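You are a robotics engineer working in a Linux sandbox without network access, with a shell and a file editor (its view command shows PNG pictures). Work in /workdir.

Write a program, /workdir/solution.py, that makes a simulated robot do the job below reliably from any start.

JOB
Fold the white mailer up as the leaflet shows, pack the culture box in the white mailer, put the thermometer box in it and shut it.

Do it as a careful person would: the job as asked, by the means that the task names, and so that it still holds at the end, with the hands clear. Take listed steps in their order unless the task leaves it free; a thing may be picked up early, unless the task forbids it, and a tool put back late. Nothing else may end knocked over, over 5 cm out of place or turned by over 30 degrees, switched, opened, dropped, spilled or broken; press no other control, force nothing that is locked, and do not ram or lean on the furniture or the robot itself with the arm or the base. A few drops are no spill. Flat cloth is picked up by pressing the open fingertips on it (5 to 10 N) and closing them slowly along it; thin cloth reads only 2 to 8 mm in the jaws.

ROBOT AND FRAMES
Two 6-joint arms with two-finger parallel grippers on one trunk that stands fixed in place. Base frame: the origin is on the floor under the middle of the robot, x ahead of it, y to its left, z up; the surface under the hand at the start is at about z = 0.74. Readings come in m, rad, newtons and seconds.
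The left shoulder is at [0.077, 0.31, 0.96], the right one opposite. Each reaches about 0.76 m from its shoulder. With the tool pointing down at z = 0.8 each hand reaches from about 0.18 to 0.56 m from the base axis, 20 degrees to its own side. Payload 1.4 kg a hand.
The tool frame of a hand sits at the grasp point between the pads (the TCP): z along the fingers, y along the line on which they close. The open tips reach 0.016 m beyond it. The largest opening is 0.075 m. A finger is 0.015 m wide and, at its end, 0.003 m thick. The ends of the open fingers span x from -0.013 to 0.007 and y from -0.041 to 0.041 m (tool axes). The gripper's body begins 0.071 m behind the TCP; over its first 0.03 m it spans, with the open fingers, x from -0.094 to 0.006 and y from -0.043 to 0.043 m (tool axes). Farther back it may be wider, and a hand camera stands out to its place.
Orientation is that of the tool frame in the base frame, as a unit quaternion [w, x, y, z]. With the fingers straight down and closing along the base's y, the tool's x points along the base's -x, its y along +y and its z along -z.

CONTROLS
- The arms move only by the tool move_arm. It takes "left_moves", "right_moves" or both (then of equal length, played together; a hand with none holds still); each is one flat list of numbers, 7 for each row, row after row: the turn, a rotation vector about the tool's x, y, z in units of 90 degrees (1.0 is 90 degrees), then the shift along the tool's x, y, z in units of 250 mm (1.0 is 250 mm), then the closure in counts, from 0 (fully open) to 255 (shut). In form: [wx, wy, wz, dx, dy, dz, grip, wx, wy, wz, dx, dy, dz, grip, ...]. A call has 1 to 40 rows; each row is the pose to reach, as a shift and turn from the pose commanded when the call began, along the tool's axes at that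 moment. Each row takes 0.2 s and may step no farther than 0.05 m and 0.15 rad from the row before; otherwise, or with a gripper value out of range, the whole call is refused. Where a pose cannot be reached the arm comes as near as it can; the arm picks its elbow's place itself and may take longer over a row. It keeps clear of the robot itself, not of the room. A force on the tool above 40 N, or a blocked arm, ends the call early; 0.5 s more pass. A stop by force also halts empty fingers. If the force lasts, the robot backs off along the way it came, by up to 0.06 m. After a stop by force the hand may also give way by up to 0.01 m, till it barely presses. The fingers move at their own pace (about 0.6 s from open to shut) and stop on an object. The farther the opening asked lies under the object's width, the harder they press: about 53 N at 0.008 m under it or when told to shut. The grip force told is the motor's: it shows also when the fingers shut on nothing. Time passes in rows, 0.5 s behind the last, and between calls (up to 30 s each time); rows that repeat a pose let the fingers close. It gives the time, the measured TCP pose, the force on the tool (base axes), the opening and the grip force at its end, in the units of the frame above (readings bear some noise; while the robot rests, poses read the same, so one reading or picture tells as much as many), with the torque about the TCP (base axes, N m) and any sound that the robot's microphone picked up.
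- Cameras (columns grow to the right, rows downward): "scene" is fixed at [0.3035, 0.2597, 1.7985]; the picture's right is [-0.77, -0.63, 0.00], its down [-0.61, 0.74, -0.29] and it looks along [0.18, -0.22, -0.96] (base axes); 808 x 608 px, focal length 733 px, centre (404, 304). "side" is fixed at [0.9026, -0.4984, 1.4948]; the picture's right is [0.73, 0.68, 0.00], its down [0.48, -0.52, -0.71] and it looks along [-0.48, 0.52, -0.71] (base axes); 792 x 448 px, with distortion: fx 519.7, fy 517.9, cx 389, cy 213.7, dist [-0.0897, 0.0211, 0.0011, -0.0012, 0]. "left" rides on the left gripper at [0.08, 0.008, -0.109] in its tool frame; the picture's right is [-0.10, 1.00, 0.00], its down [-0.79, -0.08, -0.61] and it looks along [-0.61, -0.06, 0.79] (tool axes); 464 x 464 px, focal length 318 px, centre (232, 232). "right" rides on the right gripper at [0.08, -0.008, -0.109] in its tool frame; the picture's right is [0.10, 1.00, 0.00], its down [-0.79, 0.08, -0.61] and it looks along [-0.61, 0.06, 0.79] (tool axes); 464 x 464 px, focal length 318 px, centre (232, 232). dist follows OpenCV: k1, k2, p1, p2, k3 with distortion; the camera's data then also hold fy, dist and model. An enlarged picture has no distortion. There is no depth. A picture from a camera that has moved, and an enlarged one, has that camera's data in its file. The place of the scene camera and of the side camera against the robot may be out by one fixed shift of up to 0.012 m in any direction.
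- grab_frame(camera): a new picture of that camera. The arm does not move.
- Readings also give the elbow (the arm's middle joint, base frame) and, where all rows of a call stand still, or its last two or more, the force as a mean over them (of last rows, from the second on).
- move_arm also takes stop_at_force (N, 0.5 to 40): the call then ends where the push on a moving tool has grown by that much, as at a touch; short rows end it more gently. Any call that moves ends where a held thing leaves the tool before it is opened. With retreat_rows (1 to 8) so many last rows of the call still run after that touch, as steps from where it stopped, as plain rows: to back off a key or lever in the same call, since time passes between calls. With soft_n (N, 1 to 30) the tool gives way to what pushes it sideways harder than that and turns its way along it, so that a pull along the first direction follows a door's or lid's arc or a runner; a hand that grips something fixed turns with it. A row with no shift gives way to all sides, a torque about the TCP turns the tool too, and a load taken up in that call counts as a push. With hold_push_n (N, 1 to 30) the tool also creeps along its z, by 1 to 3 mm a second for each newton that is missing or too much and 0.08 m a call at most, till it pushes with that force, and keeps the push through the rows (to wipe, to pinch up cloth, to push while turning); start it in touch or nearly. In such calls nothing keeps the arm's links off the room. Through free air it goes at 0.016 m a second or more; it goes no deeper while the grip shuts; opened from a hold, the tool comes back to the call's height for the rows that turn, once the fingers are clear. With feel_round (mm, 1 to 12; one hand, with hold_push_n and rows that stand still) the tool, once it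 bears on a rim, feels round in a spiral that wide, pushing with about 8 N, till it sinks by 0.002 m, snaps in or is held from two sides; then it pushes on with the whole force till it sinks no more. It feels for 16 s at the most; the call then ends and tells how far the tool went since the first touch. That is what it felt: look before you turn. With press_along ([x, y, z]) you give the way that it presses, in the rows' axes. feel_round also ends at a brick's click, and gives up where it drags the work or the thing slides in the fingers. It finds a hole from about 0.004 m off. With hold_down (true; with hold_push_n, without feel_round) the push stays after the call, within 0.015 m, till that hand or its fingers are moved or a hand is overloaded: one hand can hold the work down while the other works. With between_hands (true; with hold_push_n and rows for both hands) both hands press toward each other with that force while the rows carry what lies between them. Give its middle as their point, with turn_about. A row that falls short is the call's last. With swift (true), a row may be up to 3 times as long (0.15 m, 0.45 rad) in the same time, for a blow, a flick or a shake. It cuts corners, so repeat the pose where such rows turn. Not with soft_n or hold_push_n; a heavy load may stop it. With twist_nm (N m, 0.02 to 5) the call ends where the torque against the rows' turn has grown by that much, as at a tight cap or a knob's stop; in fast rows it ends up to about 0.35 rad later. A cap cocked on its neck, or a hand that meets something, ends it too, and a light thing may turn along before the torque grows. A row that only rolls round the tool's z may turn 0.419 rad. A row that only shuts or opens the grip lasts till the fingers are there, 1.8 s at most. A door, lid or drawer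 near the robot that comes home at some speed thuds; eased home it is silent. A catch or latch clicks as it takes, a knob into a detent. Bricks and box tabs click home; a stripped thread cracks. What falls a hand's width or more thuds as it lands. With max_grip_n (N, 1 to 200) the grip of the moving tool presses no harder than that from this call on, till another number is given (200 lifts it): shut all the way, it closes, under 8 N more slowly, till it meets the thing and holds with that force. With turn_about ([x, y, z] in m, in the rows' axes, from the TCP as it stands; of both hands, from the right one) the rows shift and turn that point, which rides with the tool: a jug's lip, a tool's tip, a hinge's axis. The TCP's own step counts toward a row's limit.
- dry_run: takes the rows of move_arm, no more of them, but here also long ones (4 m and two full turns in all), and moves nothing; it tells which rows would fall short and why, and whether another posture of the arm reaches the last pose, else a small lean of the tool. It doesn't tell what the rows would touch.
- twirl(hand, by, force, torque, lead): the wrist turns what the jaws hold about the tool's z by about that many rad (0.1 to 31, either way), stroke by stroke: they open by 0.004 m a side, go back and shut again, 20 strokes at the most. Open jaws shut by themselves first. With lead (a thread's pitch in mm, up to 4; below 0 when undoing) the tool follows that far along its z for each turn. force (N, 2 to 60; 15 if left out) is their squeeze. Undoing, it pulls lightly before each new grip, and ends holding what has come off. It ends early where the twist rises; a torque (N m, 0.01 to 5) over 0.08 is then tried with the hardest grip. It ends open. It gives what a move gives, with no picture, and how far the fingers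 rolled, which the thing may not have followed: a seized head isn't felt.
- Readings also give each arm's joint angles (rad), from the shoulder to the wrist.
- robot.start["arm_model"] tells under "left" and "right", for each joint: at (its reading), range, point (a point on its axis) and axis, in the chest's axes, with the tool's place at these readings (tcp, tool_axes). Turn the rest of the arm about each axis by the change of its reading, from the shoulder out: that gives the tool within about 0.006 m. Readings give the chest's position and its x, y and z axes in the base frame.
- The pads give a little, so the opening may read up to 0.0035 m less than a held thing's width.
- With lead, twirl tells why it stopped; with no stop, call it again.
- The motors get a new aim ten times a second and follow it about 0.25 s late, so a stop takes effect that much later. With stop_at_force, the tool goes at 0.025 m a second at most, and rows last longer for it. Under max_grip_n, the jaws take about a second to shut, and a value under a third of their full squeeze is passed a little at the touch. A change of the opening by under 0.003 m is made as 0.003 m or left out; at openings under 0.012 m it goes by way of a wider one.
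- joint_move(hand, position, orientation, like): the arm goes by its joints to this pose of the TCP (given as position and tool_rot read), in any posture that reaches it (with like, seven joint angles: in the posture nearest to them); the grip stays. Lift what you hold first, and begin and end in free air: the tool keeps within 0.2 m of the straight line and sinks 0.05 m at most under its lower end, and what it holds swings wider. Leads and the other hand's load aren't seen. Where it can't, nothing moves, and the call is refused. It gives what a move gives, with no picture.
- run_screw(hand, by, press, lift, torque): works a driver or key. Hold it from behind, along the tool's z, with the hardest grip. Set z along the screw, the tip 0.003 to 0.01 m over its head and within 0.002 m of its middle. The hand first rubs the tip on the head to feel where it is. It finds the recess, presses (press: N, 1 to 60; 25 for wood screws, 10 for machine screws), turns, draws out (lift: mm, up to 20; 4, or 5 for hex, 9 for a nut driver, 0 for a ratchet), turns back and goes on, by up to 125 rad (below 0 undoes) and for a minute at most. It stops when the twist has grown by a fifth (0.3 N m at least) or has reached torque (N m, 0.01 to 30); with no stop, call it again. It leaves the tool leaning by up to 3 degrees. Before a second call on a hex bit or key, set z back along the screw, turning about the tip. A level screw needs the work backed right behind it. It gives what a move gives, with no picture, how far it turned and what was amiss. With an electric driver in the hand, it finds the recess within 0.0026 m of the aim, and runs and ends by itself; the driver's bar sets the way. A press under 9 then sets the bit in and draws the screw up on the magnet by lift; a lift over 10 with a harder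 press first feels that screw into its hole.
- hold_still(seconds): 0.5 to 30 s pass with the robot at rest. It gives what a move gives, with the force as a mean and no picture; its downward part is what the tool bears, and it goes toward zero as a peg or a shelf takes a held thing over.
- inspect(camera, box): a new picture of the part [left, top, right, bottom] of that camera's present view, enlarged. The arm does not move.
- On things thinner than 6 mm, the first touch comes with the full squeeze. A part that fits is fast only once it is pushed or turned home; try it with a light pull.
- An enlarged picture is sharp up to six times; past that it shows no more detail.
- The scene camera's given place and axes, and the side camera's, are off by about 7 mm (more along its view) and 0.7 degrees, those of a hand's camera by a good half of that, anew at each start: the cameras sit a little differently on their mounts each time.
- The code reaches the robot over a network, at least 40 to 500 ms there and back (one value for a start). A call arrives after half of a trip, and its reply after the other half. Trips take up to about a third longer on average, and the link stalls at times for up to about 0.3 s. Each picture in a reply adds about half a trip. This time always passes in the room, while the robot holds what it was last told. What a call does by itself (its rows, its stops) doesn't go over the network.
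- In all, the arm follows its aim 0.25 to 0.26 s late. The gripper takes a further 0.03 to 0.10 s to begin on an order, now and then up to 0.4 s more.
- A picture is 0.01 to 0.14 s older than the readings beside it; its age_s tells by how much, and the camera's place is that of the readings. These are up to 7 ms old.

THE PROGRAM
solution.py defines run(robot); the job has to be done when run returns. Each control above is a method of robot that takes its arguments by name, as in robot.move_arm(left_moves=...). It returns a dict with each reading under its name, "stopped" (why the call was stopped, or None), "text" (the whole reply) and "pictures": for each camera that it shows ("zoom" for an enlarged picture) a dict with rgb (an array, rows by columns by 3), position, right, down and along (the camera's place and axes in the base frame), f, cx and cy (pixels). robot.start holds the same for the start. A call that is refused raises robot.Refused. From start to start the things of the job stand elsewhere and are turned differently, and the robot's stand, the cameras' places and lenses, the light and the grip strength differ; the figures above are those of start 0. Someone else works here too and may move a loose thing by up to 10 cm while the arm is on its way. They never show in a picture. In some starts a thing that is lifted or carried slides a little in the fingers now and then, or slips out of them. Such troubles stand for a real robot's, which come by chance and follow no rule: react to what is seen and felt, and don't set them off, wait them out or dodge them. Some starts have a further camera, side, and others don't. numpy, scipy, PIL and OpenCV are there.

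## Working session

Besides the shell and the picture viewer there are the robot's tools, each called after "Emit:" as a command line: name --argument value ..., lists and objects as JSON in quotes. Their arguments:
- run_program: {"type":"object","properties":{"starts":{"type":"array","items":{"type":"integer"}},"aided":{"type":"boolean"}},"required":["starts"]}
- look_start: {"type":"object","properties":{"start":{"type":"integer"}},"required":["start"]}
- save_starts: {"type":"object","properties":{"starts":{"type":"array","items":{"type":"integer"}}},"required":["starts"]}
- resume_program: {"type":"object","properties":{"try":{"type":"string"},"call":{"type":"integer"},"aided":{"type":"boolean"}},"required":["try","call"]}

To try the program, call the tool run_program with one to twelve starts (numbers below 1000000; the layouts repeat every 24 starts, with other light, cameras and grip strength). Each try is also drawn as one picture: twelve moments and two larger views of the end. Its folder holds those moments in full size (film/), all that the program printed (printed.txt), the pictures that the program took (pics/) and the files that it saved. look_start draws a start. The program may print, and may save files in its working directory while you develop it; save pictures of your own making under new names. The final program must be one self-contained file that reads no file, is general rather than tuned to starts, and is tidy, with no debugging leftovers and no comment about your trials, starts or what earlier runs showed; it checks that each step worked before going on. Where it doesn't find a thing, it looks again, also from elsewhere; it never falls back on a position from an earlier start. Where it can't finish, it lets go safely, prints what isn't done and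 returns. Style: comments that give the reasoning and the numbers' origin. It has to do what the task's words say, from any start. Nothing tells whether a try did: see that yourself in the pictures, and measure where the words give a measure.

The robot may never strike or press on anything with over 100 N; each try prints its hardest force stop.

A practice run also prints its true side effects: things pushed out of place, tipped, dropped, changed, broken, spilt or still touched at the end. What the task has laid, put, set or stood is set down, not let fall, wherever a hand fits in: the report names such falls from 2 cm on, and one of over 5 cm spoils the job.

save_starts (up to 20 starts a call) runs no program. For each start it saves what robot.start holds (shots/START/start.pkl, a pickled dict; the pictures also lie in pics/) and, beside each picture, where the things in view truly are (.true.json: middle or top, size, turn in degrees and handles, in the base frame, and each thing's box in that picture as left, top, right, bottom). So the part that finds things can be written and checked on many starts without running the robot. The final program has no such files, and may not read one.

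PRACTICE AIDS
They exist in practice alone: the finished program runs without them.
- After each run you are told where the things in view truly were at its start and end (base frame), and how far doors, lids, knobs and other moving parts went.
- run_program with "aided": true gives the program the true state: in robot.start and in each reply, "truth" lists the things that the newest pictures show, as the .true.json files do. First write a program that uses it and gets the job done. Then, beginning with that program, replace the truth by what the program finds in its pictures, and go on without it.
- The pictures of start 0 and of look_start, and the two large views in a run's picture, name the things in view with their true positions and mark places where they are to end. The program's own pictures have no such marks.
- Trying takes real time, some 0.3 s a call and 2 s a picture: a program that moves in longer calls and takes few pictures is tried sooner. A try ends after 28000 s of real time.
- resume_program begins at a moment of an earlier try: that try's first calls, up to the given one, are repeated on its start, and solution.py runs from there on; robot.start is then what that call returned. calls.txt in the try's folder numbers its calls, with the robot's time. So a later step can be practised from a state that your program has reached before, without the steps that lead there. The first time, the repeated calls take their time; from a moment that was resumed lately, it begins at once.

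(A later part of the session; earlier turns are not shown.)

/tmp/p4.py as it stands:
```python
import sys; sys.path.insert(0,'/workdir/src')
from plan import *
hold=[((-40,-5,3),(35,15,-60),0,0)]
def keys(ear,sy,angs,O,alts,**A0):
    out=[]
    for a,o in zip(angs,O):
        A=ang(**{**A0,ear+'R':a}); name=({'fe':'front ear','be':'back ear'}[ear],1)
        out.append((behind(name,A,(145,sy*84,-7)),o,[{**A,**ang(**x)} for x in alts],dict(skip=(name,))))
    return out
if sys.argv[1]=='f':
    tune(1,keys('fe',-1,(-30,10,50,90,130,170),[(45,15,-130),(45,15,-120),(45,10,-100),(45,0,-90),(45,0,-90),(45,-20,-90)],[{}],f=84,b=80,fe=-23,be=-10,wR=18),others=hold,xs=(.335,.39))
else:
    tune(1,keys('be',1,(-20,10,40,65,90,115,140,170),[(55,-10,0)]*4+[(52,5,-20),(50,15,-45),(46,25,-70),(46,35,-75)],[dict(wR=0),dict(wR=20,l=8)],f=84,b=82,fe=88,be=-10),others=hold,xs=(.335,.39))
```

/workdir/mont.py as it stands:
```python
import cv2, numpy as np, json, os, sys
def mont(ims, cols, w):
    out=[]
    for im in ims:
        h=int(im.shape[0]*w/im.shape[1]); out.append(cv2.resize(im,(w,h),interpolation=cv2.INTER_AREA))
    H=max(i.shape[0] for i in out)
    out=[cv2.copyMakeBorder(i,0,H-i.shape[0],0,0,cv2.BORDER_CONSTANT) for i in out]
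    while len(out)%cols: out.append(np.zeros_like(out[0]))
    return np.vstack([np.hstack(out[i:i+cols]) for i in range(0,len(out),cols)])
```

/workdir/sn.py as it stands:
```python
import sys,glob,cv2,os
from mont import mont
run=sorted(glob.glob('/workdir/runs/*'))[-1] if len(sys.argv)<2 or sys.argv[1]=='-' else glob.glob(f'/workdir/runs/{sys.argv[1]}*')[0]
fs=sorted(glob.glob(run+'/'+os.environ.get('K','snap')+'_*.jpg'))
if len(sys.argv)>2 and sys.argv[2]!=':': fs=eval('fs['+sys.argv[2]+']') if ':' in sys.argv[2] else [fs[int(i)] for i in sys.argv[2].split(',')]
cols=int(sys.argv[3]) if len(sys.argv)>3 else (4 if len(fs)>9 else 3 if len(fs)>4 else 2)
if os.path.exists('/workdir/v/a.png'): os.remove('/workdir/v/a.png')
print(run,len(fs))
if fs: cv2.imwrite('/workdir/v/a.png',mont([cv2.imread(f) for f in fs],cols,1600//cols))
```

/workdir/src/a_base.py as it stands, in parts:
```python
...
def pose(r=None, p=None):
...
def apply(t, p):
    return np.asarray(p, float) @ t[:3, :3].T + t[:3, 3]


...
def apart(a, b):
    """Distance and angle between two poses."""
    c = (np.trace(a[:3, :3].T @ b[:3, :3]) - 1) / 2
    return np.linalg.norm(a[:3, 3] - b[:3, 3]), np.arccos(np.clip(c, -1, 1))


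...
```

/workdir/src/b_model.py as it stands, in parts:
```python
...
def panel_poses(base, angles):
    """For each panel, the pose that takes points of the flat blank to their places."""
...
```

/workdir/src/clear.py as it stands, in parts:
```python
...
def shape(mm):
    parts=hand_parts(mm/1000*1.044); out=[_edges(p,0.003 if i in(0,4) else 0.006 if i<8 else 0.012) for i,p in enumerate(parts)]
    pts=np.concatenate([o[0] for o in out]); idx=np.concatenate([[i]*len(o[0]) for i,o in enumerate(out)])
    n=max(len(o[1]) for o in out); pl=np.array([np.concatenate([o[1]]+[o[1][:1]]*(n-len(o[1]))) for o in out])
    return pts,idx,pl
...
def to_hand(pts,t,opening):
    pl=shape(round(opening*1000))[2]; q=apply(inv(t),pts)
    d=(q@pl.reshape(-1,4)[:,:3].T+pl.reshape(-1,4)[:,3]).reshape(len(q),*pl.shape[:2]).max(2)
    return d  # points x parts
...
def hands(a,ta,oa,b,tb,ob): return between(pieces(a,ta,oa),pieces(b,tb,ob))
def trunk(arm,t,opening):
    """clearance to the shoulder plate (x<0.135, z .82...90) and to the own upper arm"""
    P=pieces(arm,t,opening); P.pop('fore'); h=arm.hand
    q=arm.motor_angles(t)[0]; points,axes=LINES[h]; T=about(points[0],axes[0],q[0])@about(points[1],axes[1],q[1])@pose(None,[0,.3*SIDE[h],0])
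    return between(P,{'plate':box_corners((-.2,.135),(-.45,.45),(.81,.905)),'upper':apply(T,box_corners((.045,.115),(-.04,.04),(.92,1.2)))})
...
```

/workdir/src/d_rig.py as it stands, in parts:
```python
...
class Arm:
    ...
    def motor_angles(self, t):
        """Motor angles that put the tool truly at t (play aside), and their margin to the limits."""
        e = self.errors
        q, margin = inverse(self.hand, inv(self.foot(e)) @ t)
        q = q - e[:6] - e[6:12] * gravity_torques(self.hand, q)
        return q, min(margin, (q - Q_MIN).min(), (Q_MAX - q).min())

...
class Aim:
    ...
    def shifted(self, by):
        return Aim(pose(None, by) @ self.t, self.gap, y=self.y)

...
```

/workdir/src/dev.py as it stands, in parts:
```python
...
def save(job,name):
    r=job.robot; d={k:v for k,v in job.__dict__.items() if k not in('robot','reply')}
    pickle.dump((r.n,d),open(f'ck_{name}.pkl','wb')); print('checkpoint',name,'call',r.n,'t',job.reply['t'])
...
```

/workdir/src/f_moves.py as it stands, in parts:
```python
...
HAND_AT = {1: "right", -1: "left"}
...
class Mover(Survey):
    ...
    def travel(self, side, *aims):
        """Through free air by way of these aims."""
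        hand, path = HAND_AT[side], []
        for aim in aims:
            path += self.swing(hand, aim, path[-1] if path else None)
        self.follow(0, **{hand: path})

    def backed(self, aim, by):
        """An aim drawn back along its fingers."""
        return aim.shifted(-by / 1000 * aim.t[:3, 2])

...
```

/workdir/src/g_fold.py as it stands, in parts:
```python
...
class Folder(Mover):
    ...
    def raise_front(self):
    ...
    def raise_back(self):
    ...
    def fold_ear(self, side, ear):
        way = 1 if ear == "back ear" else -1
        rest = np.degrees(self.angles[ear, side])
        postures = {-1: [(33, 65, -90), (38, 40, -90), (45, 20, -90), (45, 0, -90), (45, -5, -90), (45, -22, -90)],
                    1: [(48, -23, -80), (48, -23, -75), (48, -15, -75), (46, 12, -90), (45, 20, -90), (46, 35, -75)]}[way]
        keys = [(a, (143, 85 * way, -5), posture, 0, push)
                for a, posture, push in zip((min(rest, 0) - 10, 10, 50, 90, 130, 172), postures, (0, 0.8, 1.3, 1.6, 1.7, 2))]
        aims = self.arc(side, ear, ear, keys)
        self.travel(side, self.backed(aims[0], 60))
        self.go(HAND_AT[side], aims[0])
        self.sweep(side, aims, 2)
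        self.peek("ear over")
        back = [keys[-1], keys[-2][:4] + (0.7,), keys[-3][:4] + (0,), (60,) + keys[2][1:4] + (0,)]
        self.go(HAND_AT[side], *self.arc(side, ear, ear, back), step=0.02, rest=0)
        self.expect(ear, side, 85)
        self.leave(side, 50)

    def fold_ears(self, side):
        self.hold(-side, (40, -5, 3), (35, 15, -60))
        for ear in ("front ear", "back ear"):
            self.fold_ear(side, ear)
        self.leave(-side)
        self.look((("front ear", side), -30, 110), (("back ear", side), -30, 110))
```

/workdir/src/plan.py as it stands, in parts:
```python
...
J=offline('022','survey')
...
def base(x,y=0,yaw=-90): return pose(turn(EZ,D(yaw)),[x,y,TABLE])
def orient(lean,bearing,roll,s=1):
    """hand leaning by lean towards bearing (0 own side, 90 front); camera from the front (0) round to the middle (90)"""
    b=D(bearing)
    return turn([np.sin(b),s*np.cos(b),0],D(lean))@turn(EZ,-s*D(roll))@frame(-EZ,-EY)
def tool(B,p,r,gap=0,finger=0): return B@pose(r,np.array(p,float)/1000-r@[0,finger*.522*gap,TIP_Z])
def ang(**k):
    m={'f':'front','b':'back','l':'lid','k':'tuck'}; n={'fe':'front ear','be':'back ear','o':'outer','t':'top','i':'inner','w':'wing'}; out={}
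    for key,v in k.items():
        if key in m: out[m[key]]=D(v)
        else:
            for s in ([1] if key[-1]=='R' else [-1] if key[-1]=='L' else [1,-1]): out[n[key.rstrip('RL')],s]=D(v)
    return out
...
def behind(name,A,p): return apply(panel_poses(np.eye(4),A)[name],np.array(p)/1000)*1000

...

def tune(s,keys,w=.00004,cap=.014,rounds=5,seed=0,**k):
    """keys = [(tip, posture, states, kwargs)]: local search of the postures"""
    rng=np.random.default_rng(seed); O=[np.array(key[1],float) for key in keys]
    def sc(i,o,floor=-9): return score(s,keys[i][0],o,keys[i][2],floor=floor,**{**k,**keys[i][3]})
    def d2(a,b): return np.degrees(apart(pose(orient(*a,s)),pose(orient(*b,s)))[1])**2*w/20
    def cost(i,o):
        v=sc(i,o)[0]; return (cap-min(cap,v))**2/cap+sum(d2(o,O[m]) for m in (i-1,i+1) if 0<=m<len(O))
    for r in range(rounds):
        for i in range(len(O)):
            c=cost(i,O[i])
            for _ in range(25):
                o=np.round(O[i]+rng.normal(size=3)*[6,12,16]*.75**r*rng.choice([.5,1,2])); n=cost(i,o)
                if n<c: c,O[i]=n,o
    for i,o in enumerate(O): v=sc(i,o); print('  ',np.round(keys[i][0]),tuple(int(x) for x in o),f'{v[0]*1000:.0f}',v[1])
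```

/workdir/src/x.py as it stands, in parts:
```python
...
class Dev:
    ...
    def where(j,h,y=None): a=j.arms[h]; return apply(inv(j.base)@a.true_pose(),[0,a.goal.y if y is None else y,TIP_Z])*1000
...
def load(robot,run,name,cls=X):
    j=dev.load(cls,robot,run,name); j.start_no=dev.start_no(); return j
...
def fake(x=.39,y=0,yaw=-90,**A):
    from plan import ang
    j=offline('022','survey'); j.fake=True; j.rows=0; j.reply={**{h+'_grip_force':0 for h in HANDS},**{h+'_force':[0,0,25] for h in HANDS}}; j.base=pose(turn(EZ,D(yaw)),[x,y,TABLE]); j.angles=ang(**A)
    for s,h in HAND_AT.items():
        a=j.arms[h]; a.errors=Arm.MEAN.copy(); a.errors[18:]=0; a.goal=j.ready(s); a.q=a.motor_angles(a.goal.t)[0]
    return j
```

```bash
cd /workdir && python - <<'E'
s=open('src/g_fold.py').read()
i=s.index("        postures = {-1:"); k=s.index("        keys = [(a, (143")
s=s[:i]+"""        postures = {-1: [(45, 12, -110), (44, 12, -102), (46, 8, -98), (45, 0, -98), (45, -8, -98), (45, -15, -98)],
                    1: [(61, -12, 0), (58, -14, 0), (58, -12, -3), (63, 6, -3), (54, 48, -20), (50, 75, -18)]}[way]
"""+s[k:]
s=s.replace("(143, 85 * way, -5)","(145, 84 * way, -6)")
open('src/g_fold.py','w').write(s)
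E
cat > /tmp/p2.py <<'E'
import sys; sys.path.insert(0,'/workdir/src')
from x import *
for x in (.335,.39):
    print('=====',x); j=fake(x,f=83,b=78,fe=-23,be=-10,wR=18); j.fold_ears(1); 
j.fold_ears(-1)
j=fake(.335); j.raise_front(); j.raise_back()
E
python /tmp/p2.py
cat > solution.py <<'E'
import sys; sys.path.insert(0,'/workdir/src')
from x import *
def run(robot):
    j=load(robot,'033','back'); j.watch=('right front ear','front wall','right back ear','back wall'); j.cams=('scene','right')
    j.fold_ears(1); j.watch=()
    j.fold_ears(-1)
    dev.save(j,'ears')
E
```

```text
===== 0.335
!! clearance 0 ('rail', 'plate', 10) of 11 call fold_ear72
!! reach 0.08 ('right', 10) of 11 call fold_ear72
!! clearance -1 ('j4', 'upper', 3) of 5 call fold_ear73
!! reach 0.04 ('right', 3) of 5 call fold_ear73
!! clearance 0 ('j4', 'upper', 0) of 2 call sweep76
!! reach 0.04 ('right', 0) of 2 call sweep76
!! reach 0.08 ('right', 0) of 2 call sweep76
!! reach 0.14 ('right', 0) of 2 call sweep76
-- ear over r:front ear+=-3(f-1 fold_ear73 feR-33); r:front ear+=-3(f-tip sweep76 feR-19)
-- ear over r:front ear+=1(f-tip fold_ear77 feR68); r:back ear+=-3(f+tip fold_ear73 beR-20); r:table=1(rail fold_ear73 beR-20); r:wing+=3(f+2 sweep76 beR106); r:front ear+=4(f-1 sweep76 beR130)
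-- fold_ears86 r:back ear+=2(f+tip fold_ear77 beR60); r:front ear+=4(f-1 fold_ear77 beR130); r:wing+=3(f+2 fold_ear77 beR103)
===== 0.39
-- ear over r:front ear+=-3(f-1 fold_ear73 feR-33); r:front ear+=-3(f-tip sweep76 feR-19)
!! reach -0.23 ('right', 16) of 17 call fold_ear72
!! reach -0.19 ('right', 0) of 5 call fold_ear73
-- ear over r:front ear+=1(f-tip fold_ear77 feR68); r:back ear+=-3(f+tip fold_ear73 beR-20); r:table=1(rail fold_ear73 beR-20); r:wing+=3(f+2 sweep76 beR106); r:front ear+=4(f-1 sweep76 beR130)
-- fold_ears86 r:back ear+=2(f+tip fold_ear77 beR60); r:front ear+=4(f-1 fold_ear77 beR130); r:wing+=3(f+2 fold_ear77 beR103)
-- ear over l:front ear-=-3(f+1 fold_ear73 feL-33); l:front ear-=-3(f+tip sweep76 feL-19)
!! reach -0.23 ('left', 16) of 17 call fold_ear72
!! reach -0.19 ('left', 0) of 5 call fold_ear73
-- ear over l:front ear-=1(f+tip fold_ear77 feL68); l:back ear-=-3(f-tip fold_ear73 beL-20); l:table=1(rail fold_ear73 beL-20); l:front ear-=4(f+1 sweep76 beL130)
-- fold_ears86 l:back ear-=2(f-tip fold_ear77 beL60); l:front ear-=4(f+1 fold_ear77 beL130)
-- raise_front12 
!! clearance 4 ('rail', 'plate', 2) of 5 call raise_front22
!! clearance 4 ('rail', 'plate', 0) of 3 call sweep76
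-- front over r:front=-1(f+tip sweep76 front143)
-- raise_front31 r:front=-1(f+tip raise_front27 front143)
-- raise_back34 
-- raise_back38 r:table=4(f-tip crack136 )
-- back over r:wing+=-1(f-tip sweep76 back70); r:wing+=-3(f+2 sweep76 back37); r:lid=-1(f-tip sweep76 back66)
-- raise_back62 r:lid=1(f-tip raise_back58 back95); r:wing+=2(f-tip raise_back58 back93)
```

```bash
cd /workdir && python - <<'E'
s=open('src/plan.py').read()
i=s.index("def tune(")
s=s[:i]+'''def terms(s,p,o,states,gap=0,finger=0,others=(),skip=(),xs=(.34,.39),back=0,under=.004):
    """{what: (clearance, wanted)}"""
    h='right' if s>0 else 'left'; arm=J.arms[h]; r=orient(*o,s); res={}
    res['reach']=(.1*min(arm.motor_angles(tool(base(x),p,r,gap,finger)@pose(None,[0,0,-b]))[1] for x in xs for b in {0,back}),.022)
    B=base(xs[0]); t=tool(B,p,r,gap,finger); pts,idx,_=clear.shape(round(gap*1000)); w=apply(t,pts)
    res['table']=((w[:,2]-TABLE-.003+np.maximum(0,.02-.25*(TIP_Z-pts[:,2]))).min(),.012)
    res['trunk']=(clear.trunk(arm,t,gap)[0],.014)
    for A in states:
        for n,P in panel_poses(B,A).items():
            if abs(P[2,2])>.999 and P[2,3]<TABLE+.001: continue
            q=apply(inv(P),w); H=clear.HULL[n]; d2=(q[:,:2]@H[:,:2].T+H[:,2]).max(1); dz=np.abs(q[:,2]-0.0015)-0.0015
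            d=np.where((d2>0)&(dz>0),np.hypot(d2,dz),np.maximum(d2,dz))
            if d.min()>.03: continue
            e=clear.to_hand(apply(P,clear.RIMS[n]),t,gap)
            if n in skip: v=(min(e[:,[0,4]].min()+.002,e[:,[1,2,5,6]].min(),e[:,[3,7,8,9,10,11,12]].min()-.006),under)
            else: v=(min((d+np.maximum(0,.007-.15*(TIP_Z-pts[:,2]))).min(),(e+np.array([.005,.002,0,0]*2+[0]*5)).min()),.012)
            res[clear.nm(n)]=min(v,res.get(clear.nm(n),v))
    for (p2,o2,g2,f2) in others:
        for x in xs:
            B=base(x); c=clear.hands(arm,tool(B,p,r,gap,finger),gap,J.arms['left' if s>0 else 'right'],tool(B,p2,orient(*o2,-s),g2,f2),g2); res['hands']=min((c[0],.02),res.get('hands',(9,)))
    return res
def show(T): return ' '.join(f'{k}={v[0]*1000:.0f}' for k,v in sorted(T.items(),key=lambda kv:kv[1][0]-kv[1][1]) if v[0]<v[1])
def pen(T): return sum(max(0,w-v)**2/.012 for v,w in T.values())
def tune(s,keys,w=.00004,rounds=5,seed=0,**k):
    """keys = [(tip, posture, states, kwargs)]: local search of the postures"""
    rng=np.random.default_rng(seed); O=[np.array(key[1],float) for key in keys]
    def sc(i,o): return terms(s,keys[i][0],o,keys[i][2],**{**k,**keys[i][3]})
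    def d2(a,b): return np.degrees(apart(pose(orient(*a,s)),pose(orient(*b,s)))[1])**2*w/20
    def cost(i,o): return pen(sc(i,o))+sum(d2(o,O[m]) for m in (i-1,i+1) if 0<=m<len(O))
    for r in range(rounds):
        for i in range(len(O)):
            c=cost(i,O[i])
            for _ in range(25):
                o=np.round(O[i]+rng.normal(size=3)*[6,12,16]*.75**r*rng.choice([.5,1,2])); n=cost(i,o)
                if n<c: c,O[i]=n,o
    for i,o in enumerate(O): print('  ',np.round(keys[i][0]),tuple(int(x) for x in o),show(sc(i,o)))
def best(s,p,states,leans=range(0,81,10),fwds=range(-90,136,22),rolls=range(-150,91,30),top=6,**k):
    out=[]
    for o in [(a,b,c) for a in leans for b in (fwds if a else [0]) for c in rolls]:
        if J.arms['right' if s>0 else 'left'].motor_angles(tool(base(.365),p,orient(*o,s),k.get('gap',0),k.get('finger',0)))[1]<.1: continue
        T=terms(s,p,o,states,**k); out.append((pen(T),o,show(T)))
    for v in sorted(out)[:top]: print('  ',v[1],v[2])
'''
open('src/plan.py','w').write(s)
s=open('/tmp/p4.py').read()
s=s.replace("dict(skip=(name,))","dict(skip=(name,),back=.03*(a<0),under=.003*(a>0))").replace(",xs=(.335,.39)","").replace("(45,15,-130),(45,15,-120)","(35,15,-120),(35,15,-110)")
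open('/tmp/p4.py','w').write(s)
E
(python /tmp/p4.py f) > /tmp/f.txt 2>&1 & (python /tmp/p4.py b) > /tmp/b.txt 2>&1; wait; cat /tmp/f.txt /tmp/b.txt
```

```text
   [135. -94.  21.] (49, 1, -87) front ear+=-1
   [146. -64.  24.] (44, 8, -94) front ear+=3
   [135. -35.  27.] (42, 7, -94) 
   [109. -19.  29.] (40, -2, -93) 
   [ 78. -24.  28.] (39, -9, -93) 
   [ 57. -48.  26.] (38, -17, -95) 
   [139.  88.  21.] (55, -9, 0) back ear+=-0
   [146.  65.  24.] (54, -6, 2) 
   [140.  42.  27.] (58, -4, 0) 
   [127.  28.  29.] (61, 3, -2) 
   [109.  20.  30.] (66, 12, 0) 
   [89. 21. 30.] (68, 23, -1) wing+=11 front ear+=11
   [71. 30. 29.] (47, 64, -31) front ear+=10 wing+=11
   [57. 49. 26.] (52, 63, -37) hands=16 front=9 lid=9 wing+=10 table=10 front ear+=12
```

```bash
cd /workdir && python - <<'E'
s=open('src/g_fold.py').read()
i=s.index("        postures = {-1:"); k=s.index("        keys = [(a, (145")
s=s[:i]+"""        postures = {-1: [(44, 3, -88), (44, 8, -92), (42, 7, -94), (40, -2, -93), (39, -9, -93), (38, -17, -95)],
                    1: [(56, -7, 0), (55, -6, 0), (59, -2, 0), (66, 12, 0), (50, 58, -28), (51, 68, -30)]}[way]
"""+s[k:]
s=s.replace("""        self.travel(side, self.backed(aims[0], 60))
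        self.go(HAND_AT[side], aims[0])
""","""        self.travel(side, self.backed(aims[0], 35).shifted(0.025 * EZ))
        self.go(HAND_AT[side], aims[0])
""").replace("(min(rest, 0) - 10, 10,","(min(rest, 0) - 14, 10,")
open('src/g_fold.py','w').write(s)
E
sed -i 's/(.335,.39)/(.34,.39)/; /raise_front/d' /tmp/p2.py; python /tmp/p2.py
```

```text
===== 0.34
-- ear over r:front ear+=-3(f+tip fold_ear73 feR-37); r:front ear+=-3(f-1 sweep76 feR-14)
-- ear over r:front ear+=-1(f-tip fold_ear77 feR60); r:back ear+=-3(f+tip fold_ear73 beR-24); r:front ear+=2(f+1 sweep76 beR123)
-- fold_ears86 r:back ear+=1(f+tip fold_ear77 beR60); r:front ear+=2(f+1 fold_ear77 beR123)
===== 0.39
-- ear over r:front ear+=-3(f+tip fold_ear73 feR-37); r:front ear+=-3(f-1 sweep76 feR-14)
-- ear over r:front ear+=-1(f-tip fold_ear77 feR60); r:back ear+=-3(f+tip fold_ear73 beR-24); r:front ear+=2(f+1 sweep76 beR123)
-- fold_ears86 r:back ear+=1(f+tip fold_ear77 beR60); r:front ear+=2(f+1 fold_ear77 beR123)
-- ear over l:front ear-=-3(f-tip fold_ear73 feL-37); l:front ear-=-3(f+1 sweep76 feL-14)
-- ear over l:front ear-=-1(f+tip fold_ear77 feL60); l:back ear-=-3(f-tip fold_ear73 beL-24); l:front ear-=2(f-1 sweep76 beL123)
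-- fold_ears86 l:back ear-=1(f-tip fold_ear77 beL60); l:front ear-=2(f-1 fold_ear77 beL123)
```

Emit:
resume_program --try "runs/033_start12" --call 136 --aided true

```text
start 12: the program ran to its end; ended at 427 s after 112 calls; force stops 0; side effects: none; picture: runs/034_start12/film.png
truly, at the start (base frame, m): white mailer middle [0.395, 0.006, 0.741], turned -90.0 degrees; culture box middle [0.415, 0.313, 0.749], turned 2.0 degrees; white mailer inside top [0.399, 0.006, 0.743], turned -90.0 degrees; thermometer box middle [0.505, -0.293, 0.749], turned -89.0 degrees; white mailer right front ear middle [0.304, -0.122, 0.741], turned to -0.0 degrees (shut 90.0, open 0.0); white mailer left inner wall middle [0.395, 0.21, 0.741], turned to 0.0 degrees (shut 90.0, open 0.0); white mailer left wall top middle [0.395, 0.175, 0.741], turned to 0.0 degrees (shut 90.0, open 0.0); white mailer left outer wall middle [0.395, 0.141, 0.741], turned to 0.0 degrees (shut 90.0, open 0.0); white mailer right outer wall middle [0.396, -0.129, 0.741], turned to 0.0 degrees (shut 90.0, open 0.0); white mailer left front ear middle [0.303, 0.133, 0.741], turned to -0.0 degrees (shut 90.0, open 0.0); white mailer right wall top middle [0.396, -0.164, 0.741], turned to 0.0 degrees (shut 90.0, open 0.0); white mailer front wall middle [0.303, 0.005, 0.741], turned to 0.0 degrees (shut 90.0, open 0.0); white mailer right inner wall middle [0.396, -0.199, 0.741], turned to 0.0 degrees (shut 90.0, open 0.0); white mailer left back ear middle [0.487, 0.133, 0.741], turned to 0.0 degrees (shut 90.0, open 0.0); white mailer right back ear middle [0.487, -0.121, 0.741], turned to 0.0 degrees (shut 90.0, open 0.0); white mailer back wall middle [0.488, 0.006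, 0.741], turned to -0.0 degrees (shut 90.0, open 0.0)
truly, at the end (base frame, m): white mailer middle [0.396, 0.007, 0.741], turned -92.0 degrees; culture box middle [0.415, 0.313, 0.749], turned 2.0 degrees; white mailer inside top [0.4, 0.007, 0.743], turned -92.0 degrees; thermometer box middle [0.505, -0.293, 0.749], turned -89.0 degrees; white mailer right inner wall middle [0.389, -0.197, 0.742], turned to -0.0 degrees (shut 90.0, open 0.0); white mailer left inner wall middle [0.403, 0.211, 0.742], turned to 0.1 degrees (shut 90.0, open 0.0); white mailer left wall top middle [0.402, 0.177, 0.742], turned to 0.0 degrees (shut 90.0, open 0.0); white mailer right wall top middle [0.39, -0.163, 0.742], turned to -0.0 degrees (shut 90.0, open 0.0); white mailer left front ear middle [0.356, 0.105, 0.778], turned to 95.9 degrees (shut 90.0, open 0.0); white mailer right front ear middle [0.349, -0.088, 0.778], turned to 96.7 degrees (shut 90.0, open 0.0); white mailer left outer wall middle [0.4, 0.142, 0.742], turned to 0.0 degrees (shut 90.0, open 0.0); white mailer right lid wing middle [0.508, -0.111, 0.853], turned to 18.4 degrees (shut 90.0, open 0.0); white mailer right outer wall middle [0.391, -0.128, 0.742], turned to 0.0 degrees (shut 90.0, open 0.0); white mailer right back ear middle [0.445, -0.094, 0.781], turned to 91.3 degrees (shut 90.0, open 0.0); white mailer left back ear middle [0.452, 0.102, 0.781], turned to 95.1 degrees (shut 90.0, open 0.0); white mailer left lid wing middle [0.522, 0.118, 0.849], turned to 0.0 degrees (shut 90.0, open 0.0)
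truly, parts that move: white mailer right front ear turns from 90 (shut) to 0 (open) degrees: -0 at the start, -22.8 to 170.6 on the way, 96.7 at the end; white mailer left inner wall turns from 90 (shut) to 0 (open) degrees: 0 at the start, -0.2 to 0.1 on the way, 0.1 at the end; white mailer left wall top turns from 90 (shut) to 0 (open) degrees: 0 at the start, -0.3 to 0.7 on the way, 0 at the end; white mailer left outer wall turns from 90 (shut) to 0 (open) degrees: 0 at the start, -0.1 to 2 on the way, 0 at the end; white mailer right outer wall turns from 90 (shut) to 0 (open) degrees: 0 at the start, 0 to 0 on the way, 0 at the end; white mailer left front ear turns from 90 (shut) to 0 (open) degrees: -0 at the start, -22.8 to 168.9 on the way, 95.9 at the end; white mailer right wall top turns from 90 (shut) to 0 (open) degrees: 0 at the start, 0 to 0 on the way, -0 at the end; white mailer front wall turns from 90 (shut) to 0 (open) degrees: 0 at the start, 0 to 88 on the way, 74.7 at the end
 bw=73.1 @0.399,0.002,-89 push [0.4 1.1 0.7] miss [ 0.4 -2.  -1.2] F [0.4 1.1 4.9]
    rfe=96.6 fw=77.1 rbe=35.6 bw=73.1 @0.399,0.002,-89 push [0.5 1.4 1.1] miss [ 0.6 -0.6  0.9] F [1.4 1.3 5.1]
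    rfe=96.6 fw=77.1 rbe=48.4 bw=73.1 @0.399,0.002,-89 push [0.3 1.4 1.1] miss [0.9 2.1 0.8] F [0.9 0.2 3.9]
    rfe=96.6 fw=77.1 rbe=61.0 bw=73.1 @0.399,0.002,-89 push [-0.1  1.1  1.2] miss [1.3 1.9 1.1] F [1.9 0.9 3.9]
    rfe=96.6 fw=77.1 rbe=71.6 bw=73.1 @0.399,0.002,-89 push [-0.6  0.7  1.3] miss [0.7 0.3 0.6] F [ 2.2 -0.1  1.8]
    rfe=96.6 fw=77.1 rbe=82.6 bw=73.1 @0.399,0.002,-89 push [-0.7  0.7  1.4] miss [-0.4  0.9 -0.3] F [3.2 0.9 0.8]
    rfe=96.6 fw=77.1 rbe=93.8 bw=72.7 @0.399,0.002,-89 push [-0.7  0.6  1.6] miss [-2.7  4.4 -0. ] F [1.2 1.4 0.5]
    rfe=96.6 fw=77.1 rbe=106.9 bw=69.6 @0.399,0.002,-89 push [-0.6  0.1  1.8] miss [-3.3  4.   1. ] F [ 2.2  0.4 -0.2]
    rfe=96.6 fw=77.1 rbe=122.8 bw=67.0 @0.399,0.002,-89 push [-0.4 -0.2  1.7] miss [-1.6  4.9  3.5] F [0.9 1.9 1.3]
    rfe=96.6 fw=77.1 rbe=133.7 bw=65.6 @0.399,0.002,-89 push [-0.  0.  1.] miss [-1.4  1.5  1.7] F [-1.  -0.9  3. ]
    rfe=96.6 fw=77.1 rbe=144.7 bw=65.4 @0.399,0.002,-89 push [0.4 0.5 0.2] miss [0.3 0.8 0.8] F [ 0.5 -0.5  2.5]
    rfe=96.6 fw=77.1 rbe=156.4 bw=62.0 @0.399,0.002,-89 push [0.4 0.6 0.1] miss [2.5 5.4 2.8] F [ 0.9 -0.9  2.7]
    rfe=96.6 fw=77.1 rbe=161.6 bw=61.9 @0.399,0.002,-89 push [0.3 0.2 0.1] miss [1.9 3.  1.6] F [ 1.4 -1.2  3.3]
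    rfe=96.6 fw=77.1 rbe=161.9 bw=61.9 @0.399,0.002,-89 push [0.1 0.2 0. ] miss [1.6 2.4 2. ] F [ 1.  -1.6  1.8]
ear over | ([0.399, 0.002, 0.741], -89.0, 0) bw=62 fw=77 lbe=-1 lfe=-23 l=1 rbe=162 rfe=97 rlw=18
     l [-46.7  -9.4  -3.3] miss [-6.7 -4.4 -6.3] F [-2.3 -3.1 28.4] w 0.0 36.7
     r [54.6 57.  28.8] miss [-1.9  2.3  1.8] F [ 1.2 -1.1  2. ] w 0.0 38.6
fold_ears86 | 0.94 moved 3,2,0.0 front=77 back=61 feR=96 beR=91 wR=19 feL=-23
ear over | ([0.397, 0.006, 0.741], -91.0, 0) bw=62 fw=75 lbe=-1 lfe=169 rbe=91 rfe=121
     l [-57.4 -55.   25.9] miss [-0.9 -1.6 -0.6] F [-1.8 -1.5  0.6] w 0.0 39.8
     r [49.  -7.2 -1.4] miss [ 9.  -2.2 -4.4] F [ 5.1 -2.9 32.2] w 0.0 40.4
ear over | ([0.398, 0.006, 0.741], -91.0, 0) bw=60 fw=75 lbe=168 lfe=96 l=1 rbe=91 rfe=121
     l [-55.5  63.3  29.9] miss [1.  2.9 2.1] F [-1.7 -2.   1.3] w 0.0 34.8
     r [48.8 -6.5 -1.4] miss [ 8.8 -1.5 -4.4] F [ 4.4 -3.5 31.8] w 0.0 40.0
fold_ears86 | 0.95 moved -5,-4,-2.6 front=74 back=60 feR=96 beR=91 wR=19 feL=96 beL=95
checkpoint ears call 248 t 426.2
```

```bash
cd /workdir && head -24 runs/034_start12/printed.txt | cut -c1-150; python sn.py 034 0,2,4,6 4; cp v/a.png v/b.png; K=look python sn.py 034 -1: 1; python -c "
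import cv2,numpy as np
cv2.imwrite('/workdir/v/a.png',np.vstack([cv2.imread('/workdir/v/b.png'),cv2.imread('/workdir/v/a.png')]))"
```

```text
    rfe=-20.2 fw=82.6 rbe=? bw=73.1 @0.399,0.002,-89 push [ 0.  -0.   0.1] miss [ 0.1  1.6 -0.2] F [-0.8  1.5  2.9]
    rfe=-9.9 fw=82.6 rbe=? bw=73.1 @0.399,0.002,-89 push [ 0.6 -1.3  0.7] miss [0.4 0.9 1.7] F [0.4 1.1 1.9]
    rfe=2.1 fw=83.7 rbe=-0.9 bw=73.1 @0.399,0.002,-89 push [ 0.7 -1.8  0.8] miss [-0.6 -1.7  4.7] F [0.3 1.2 1.9]
    rfe=13.5 fw=85.4 rbe=-0.9 bw=73.1 @0.399,0.002,-89 push [ 0.6 -1.3  0.8] miss [-0.2 -1.5  3.9] F [0.2 1.2 2.8]
    rfe=24.3 fw=87.9 rbe=-0.9 bw=73.1 @0.399,0.002,-89 push [ 0.6 -1.1  0.7] miss [ 1.6 -1.   2.9] F [0.7 1.7 3.2]
    rfe=34.8 fw=88.0 rbe=-0.9 bw=73.1 @0.399,0.002,-89 push [ 0.4 -0.8  0.8] miss [ 0.9 -0.3 -1.1] F [1.5 1.5 3.6]
    rfe=53.4 fw=88.0 rbe=-0.9 bw=73.1 @0.399,0.002,-89 push [ 0.1 -0.3  1.3] miss [ 1.3 -0.3 -0.1] F [1.  0.7 2. ]
    rfe=72.0 fw=88.0 rbe=-0.9 bw=73.1 @0.399,0.002,-89 push [-0.  -0.   1.6] miss [ 3.6 -1.3  2.1] F [1.7 0.  2.3]
    rfe=86.3 fw=84.2 rbe=-0.9 bw=73.1 @0.399,0.002,-89 push [-0.3  0.2  1.6] miss [ 0.5 -0.6  0.7] F [2.4 1.5 1.8]
    rfe=99.6 fw=81.0 rbe=-0.9 bw=73.1 @0.399,0.002,-89 push [-0.3  0.2  1.6] miss [-1.   0.7  0.6] F [2.5 1.1 2.5]
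    rfe=114.0 fw=78.2 rbe=-0.9 bw=73.1 @0.399,0.002,-89 push [-0.3 -0.1  1.4] miss [-1.5 -0.5  1.5] F [1.4 1.  1.1]
    rfe=126.7 fw=77.1 rbe=-0.9 bw=73.1 @0.399,0.002,-89 push [-0.2  0.   1.3] miss [-1.6  0.5  1.8] F [2.7 0.2 0.7]
    rfe=136.9 fw=77.1 rbe=-0.9 bw=73.1 @0.399,0.002,-89 push [-0.1 -0.2  1.1] miss [-1.7 -0.2 -0.5] F [ 2.3  0.6 -0.4]
    rfe=152.8 fw=77.1 rbe=-0.9 bw=73.1 @0.399,0.002,-89 push [0.1 0.1 1.4] miss [-1.5  0.9  2.8] F [ 1.7  1.4 -0.7]
    rfe=165.7 fw=77.1 rbe=-0.9 bw=73.1 @0.399,0.002,-89 push [ 0.1 -0.2  1.2] miss [-1.   0.3  2.9] F [ 0.9  1.  -1.8]
    rfe=170.0 fw=77.1 rbe=-0.9 bw=73.1 @0.399,0.002,-89 push [ 0.1 -0.3  1. ] miss [-1.5  0.6  1.7] F [ 1.4  0.8 -0.9]
    rfe=170.6 fw=77.1 rbe=-0.9 bw=73.1 @0.399,0.002,-89 push [ 0.2 -0.3  0.9] miss [-1.3  0.5  2.6] F [ 1.2  1.3 -1.6]
ear over | ([0.399, 0.002, 0.741], -89.0, 0) bw=73 fw=77 lbe=-1 lfe=-23 rbe=-1 rfe=171
     l [-47.   -9.1  -3.2] miss [-7.  -4.1 -6.2] F [-2.7 -2.5 29.4] w 0.0 36.4
     r [ 57.4 -53.7  24.8] miss [ 0.9 -2.7 -0.8] F [ 1.  -1.9  1. ] w 0.0 40.3
    rfe=96.6 fw=77.1 rbe=1.4 bw=73.1 @0.399,0.002,-89 push [0.  0.  0.2] miss [ 0.1 -6.5  2.4] F [-1.5 -0.1  4. ]
    rfe=96.6 fw=77.1 rbe=9.1 bw=73.1 @0.399,0.002,-89 push [0.2 0.7 0.4] miss [-0.1 -3.5  0.5] F [-0.8  0.8  4.5]
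    rfe=96.6 fw=77.1 rbe=19.9 bw=73.1 @0.399,0.002,-89 push [0.4 1.1 0.7] miss [ 0.4 -2.  -1.2] F [0.4 1.1 4.9]
    rfe=96.6 fw=77.1 rbe=35.6 bw=73.1 @0.399,0.002,-89 push [0.5 1.4 1.1] miss [ 0.6 -0.6  0.9] F [1.4 1.3 5.1]
/workdir/runs/034_start12 4
/workdir/runs/034_start12 1
```

View /workdir/v/a.png

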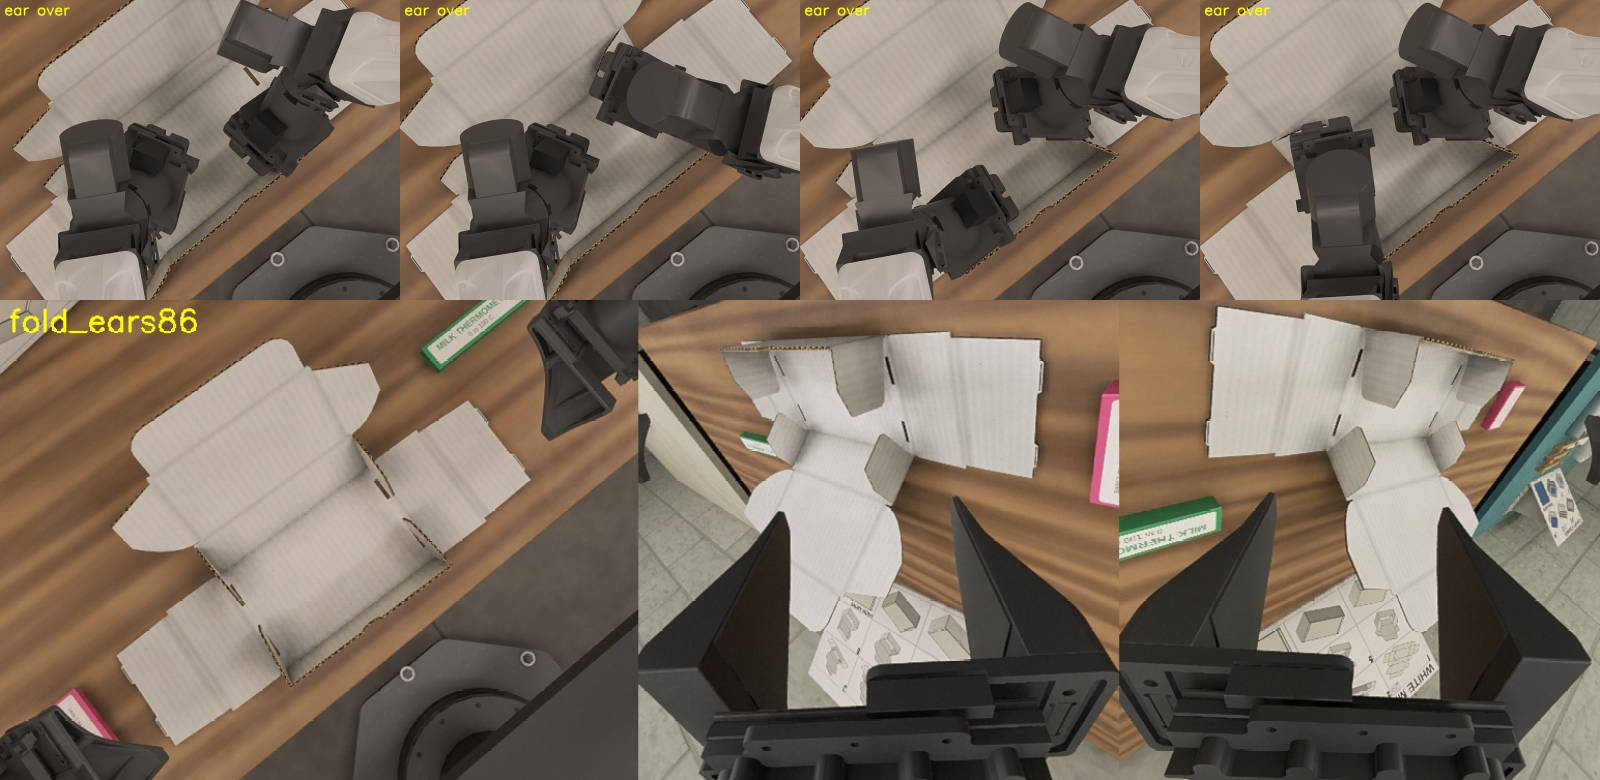

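```bash
cd /workdir
cat > /tmp/p5.py <<'E'
import sys; sys.path.insert(0,'/workdir/src')
from plan import *
A0=dict(f=82,b=84,fe=90,be=90,wR=18)
hold=[((-35,-5,3),(22,15,-60),0,0)]
if sys.argv[1]=='h':
    for st in (dict(),dict(oL=90,tL=90,iL=90)):
        print(st); best(-1,(-35,-5,3),[ang(**A0,**st)],leans=range(10,45,8),fwds=range(-30,61,15),rolls=range(-120,61,30),others=[((55,-20,70),(25,50,0),.054,1),((95,-20,20),(20,80,0),.01,1)])
else:
    K=[]
    for o,f,g,po in [(2,7,0,(57,10,0)),(25,7,0,(60,15,0)),(55,7,0,(55,20,0)),(91,10,0,(45,30,0)),(91,25,.05,(35,40,0)),(91,45,.054,(27,50,0)),(91,67,.042,(20,80,0)),(91,90,.01,(20,90,0))]:
        A=ang(**A0,oR=o,tR=f,iR=f); K.append((behind(('inner',1),A,(218,-20,-4 if not g else -1)),po,[A],dict(gap=g,finger=1,skip=(('inner',1),('outer',1),('top',1)),under=-.01)))
    tune(1,K,others=hold)
    for k in K: print(k[1],show(terms(1,k[0],k[1],k[2],**k[3],others=hold)))
E
(python /tmp/p5.py h) > /tmp/f.txt 2>&1 & (python /tmp/p5.py s) > /tmp/b.txt 2>&1; wait; cat /tmp/f.txt /tmp/b.txt
```

```text
{}
   (26, -15, -90) 
   (26, 0, -90) 
   (34, 0, -90) front ear-=10 back ear-=11
   (34, -15, -90) wing-=9 lid=10 back ear-=11 back=11
   (18, -30, -90) hands=14 lid=10
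   (34, -15, -120) front ear-=5 lid=12 back=12
{'oL': 90, 'tL': 90, 'iL': 90}
   (26, -15, -90) 
   (26, 0, -90) 
   (34, 0, -90) inner-=8 top-=8 front ear-=10 back ear-=11
   (18, -30, -90) hands=14 lid=10
   (34, -15, -90) top-=7 inner-=7 wing-=9 lid=10 back ear-=11 back=11 outer-=12
   (18, -15, -90) hands=10
   [218. -20.  12.] (53, 18, -2) 
   [205. -20.  56.] (52, 19, -1) 
   [164. -20.  99.] (47, 23, 1) 
   [ 90. -20. 115.] (42, 28, 1) 
   [ 66. -20. 101.] (36, 37, 3) 
   [ 52. -20.  71.] (29, 52, 3) front ear+=10
   [ 62. -20.  37.] (28, 70, 1) front ear+=11 hands=20
   [ 94. -20.  19.] (28, 86, 4) front ear+=4
(57, 10, 0) 
(60, 15, 0) 
(55, 20, 0) 
(45, 30, 0) 
(35, 40, 0) 
(27, 50, 0) hands=18 front ear+=10 wing+=11
(20, 80, 0) hands=5 wing+=6 front ear+=8
(20, 90, 0) hands=9 front ear+=3 back ear+=12
```

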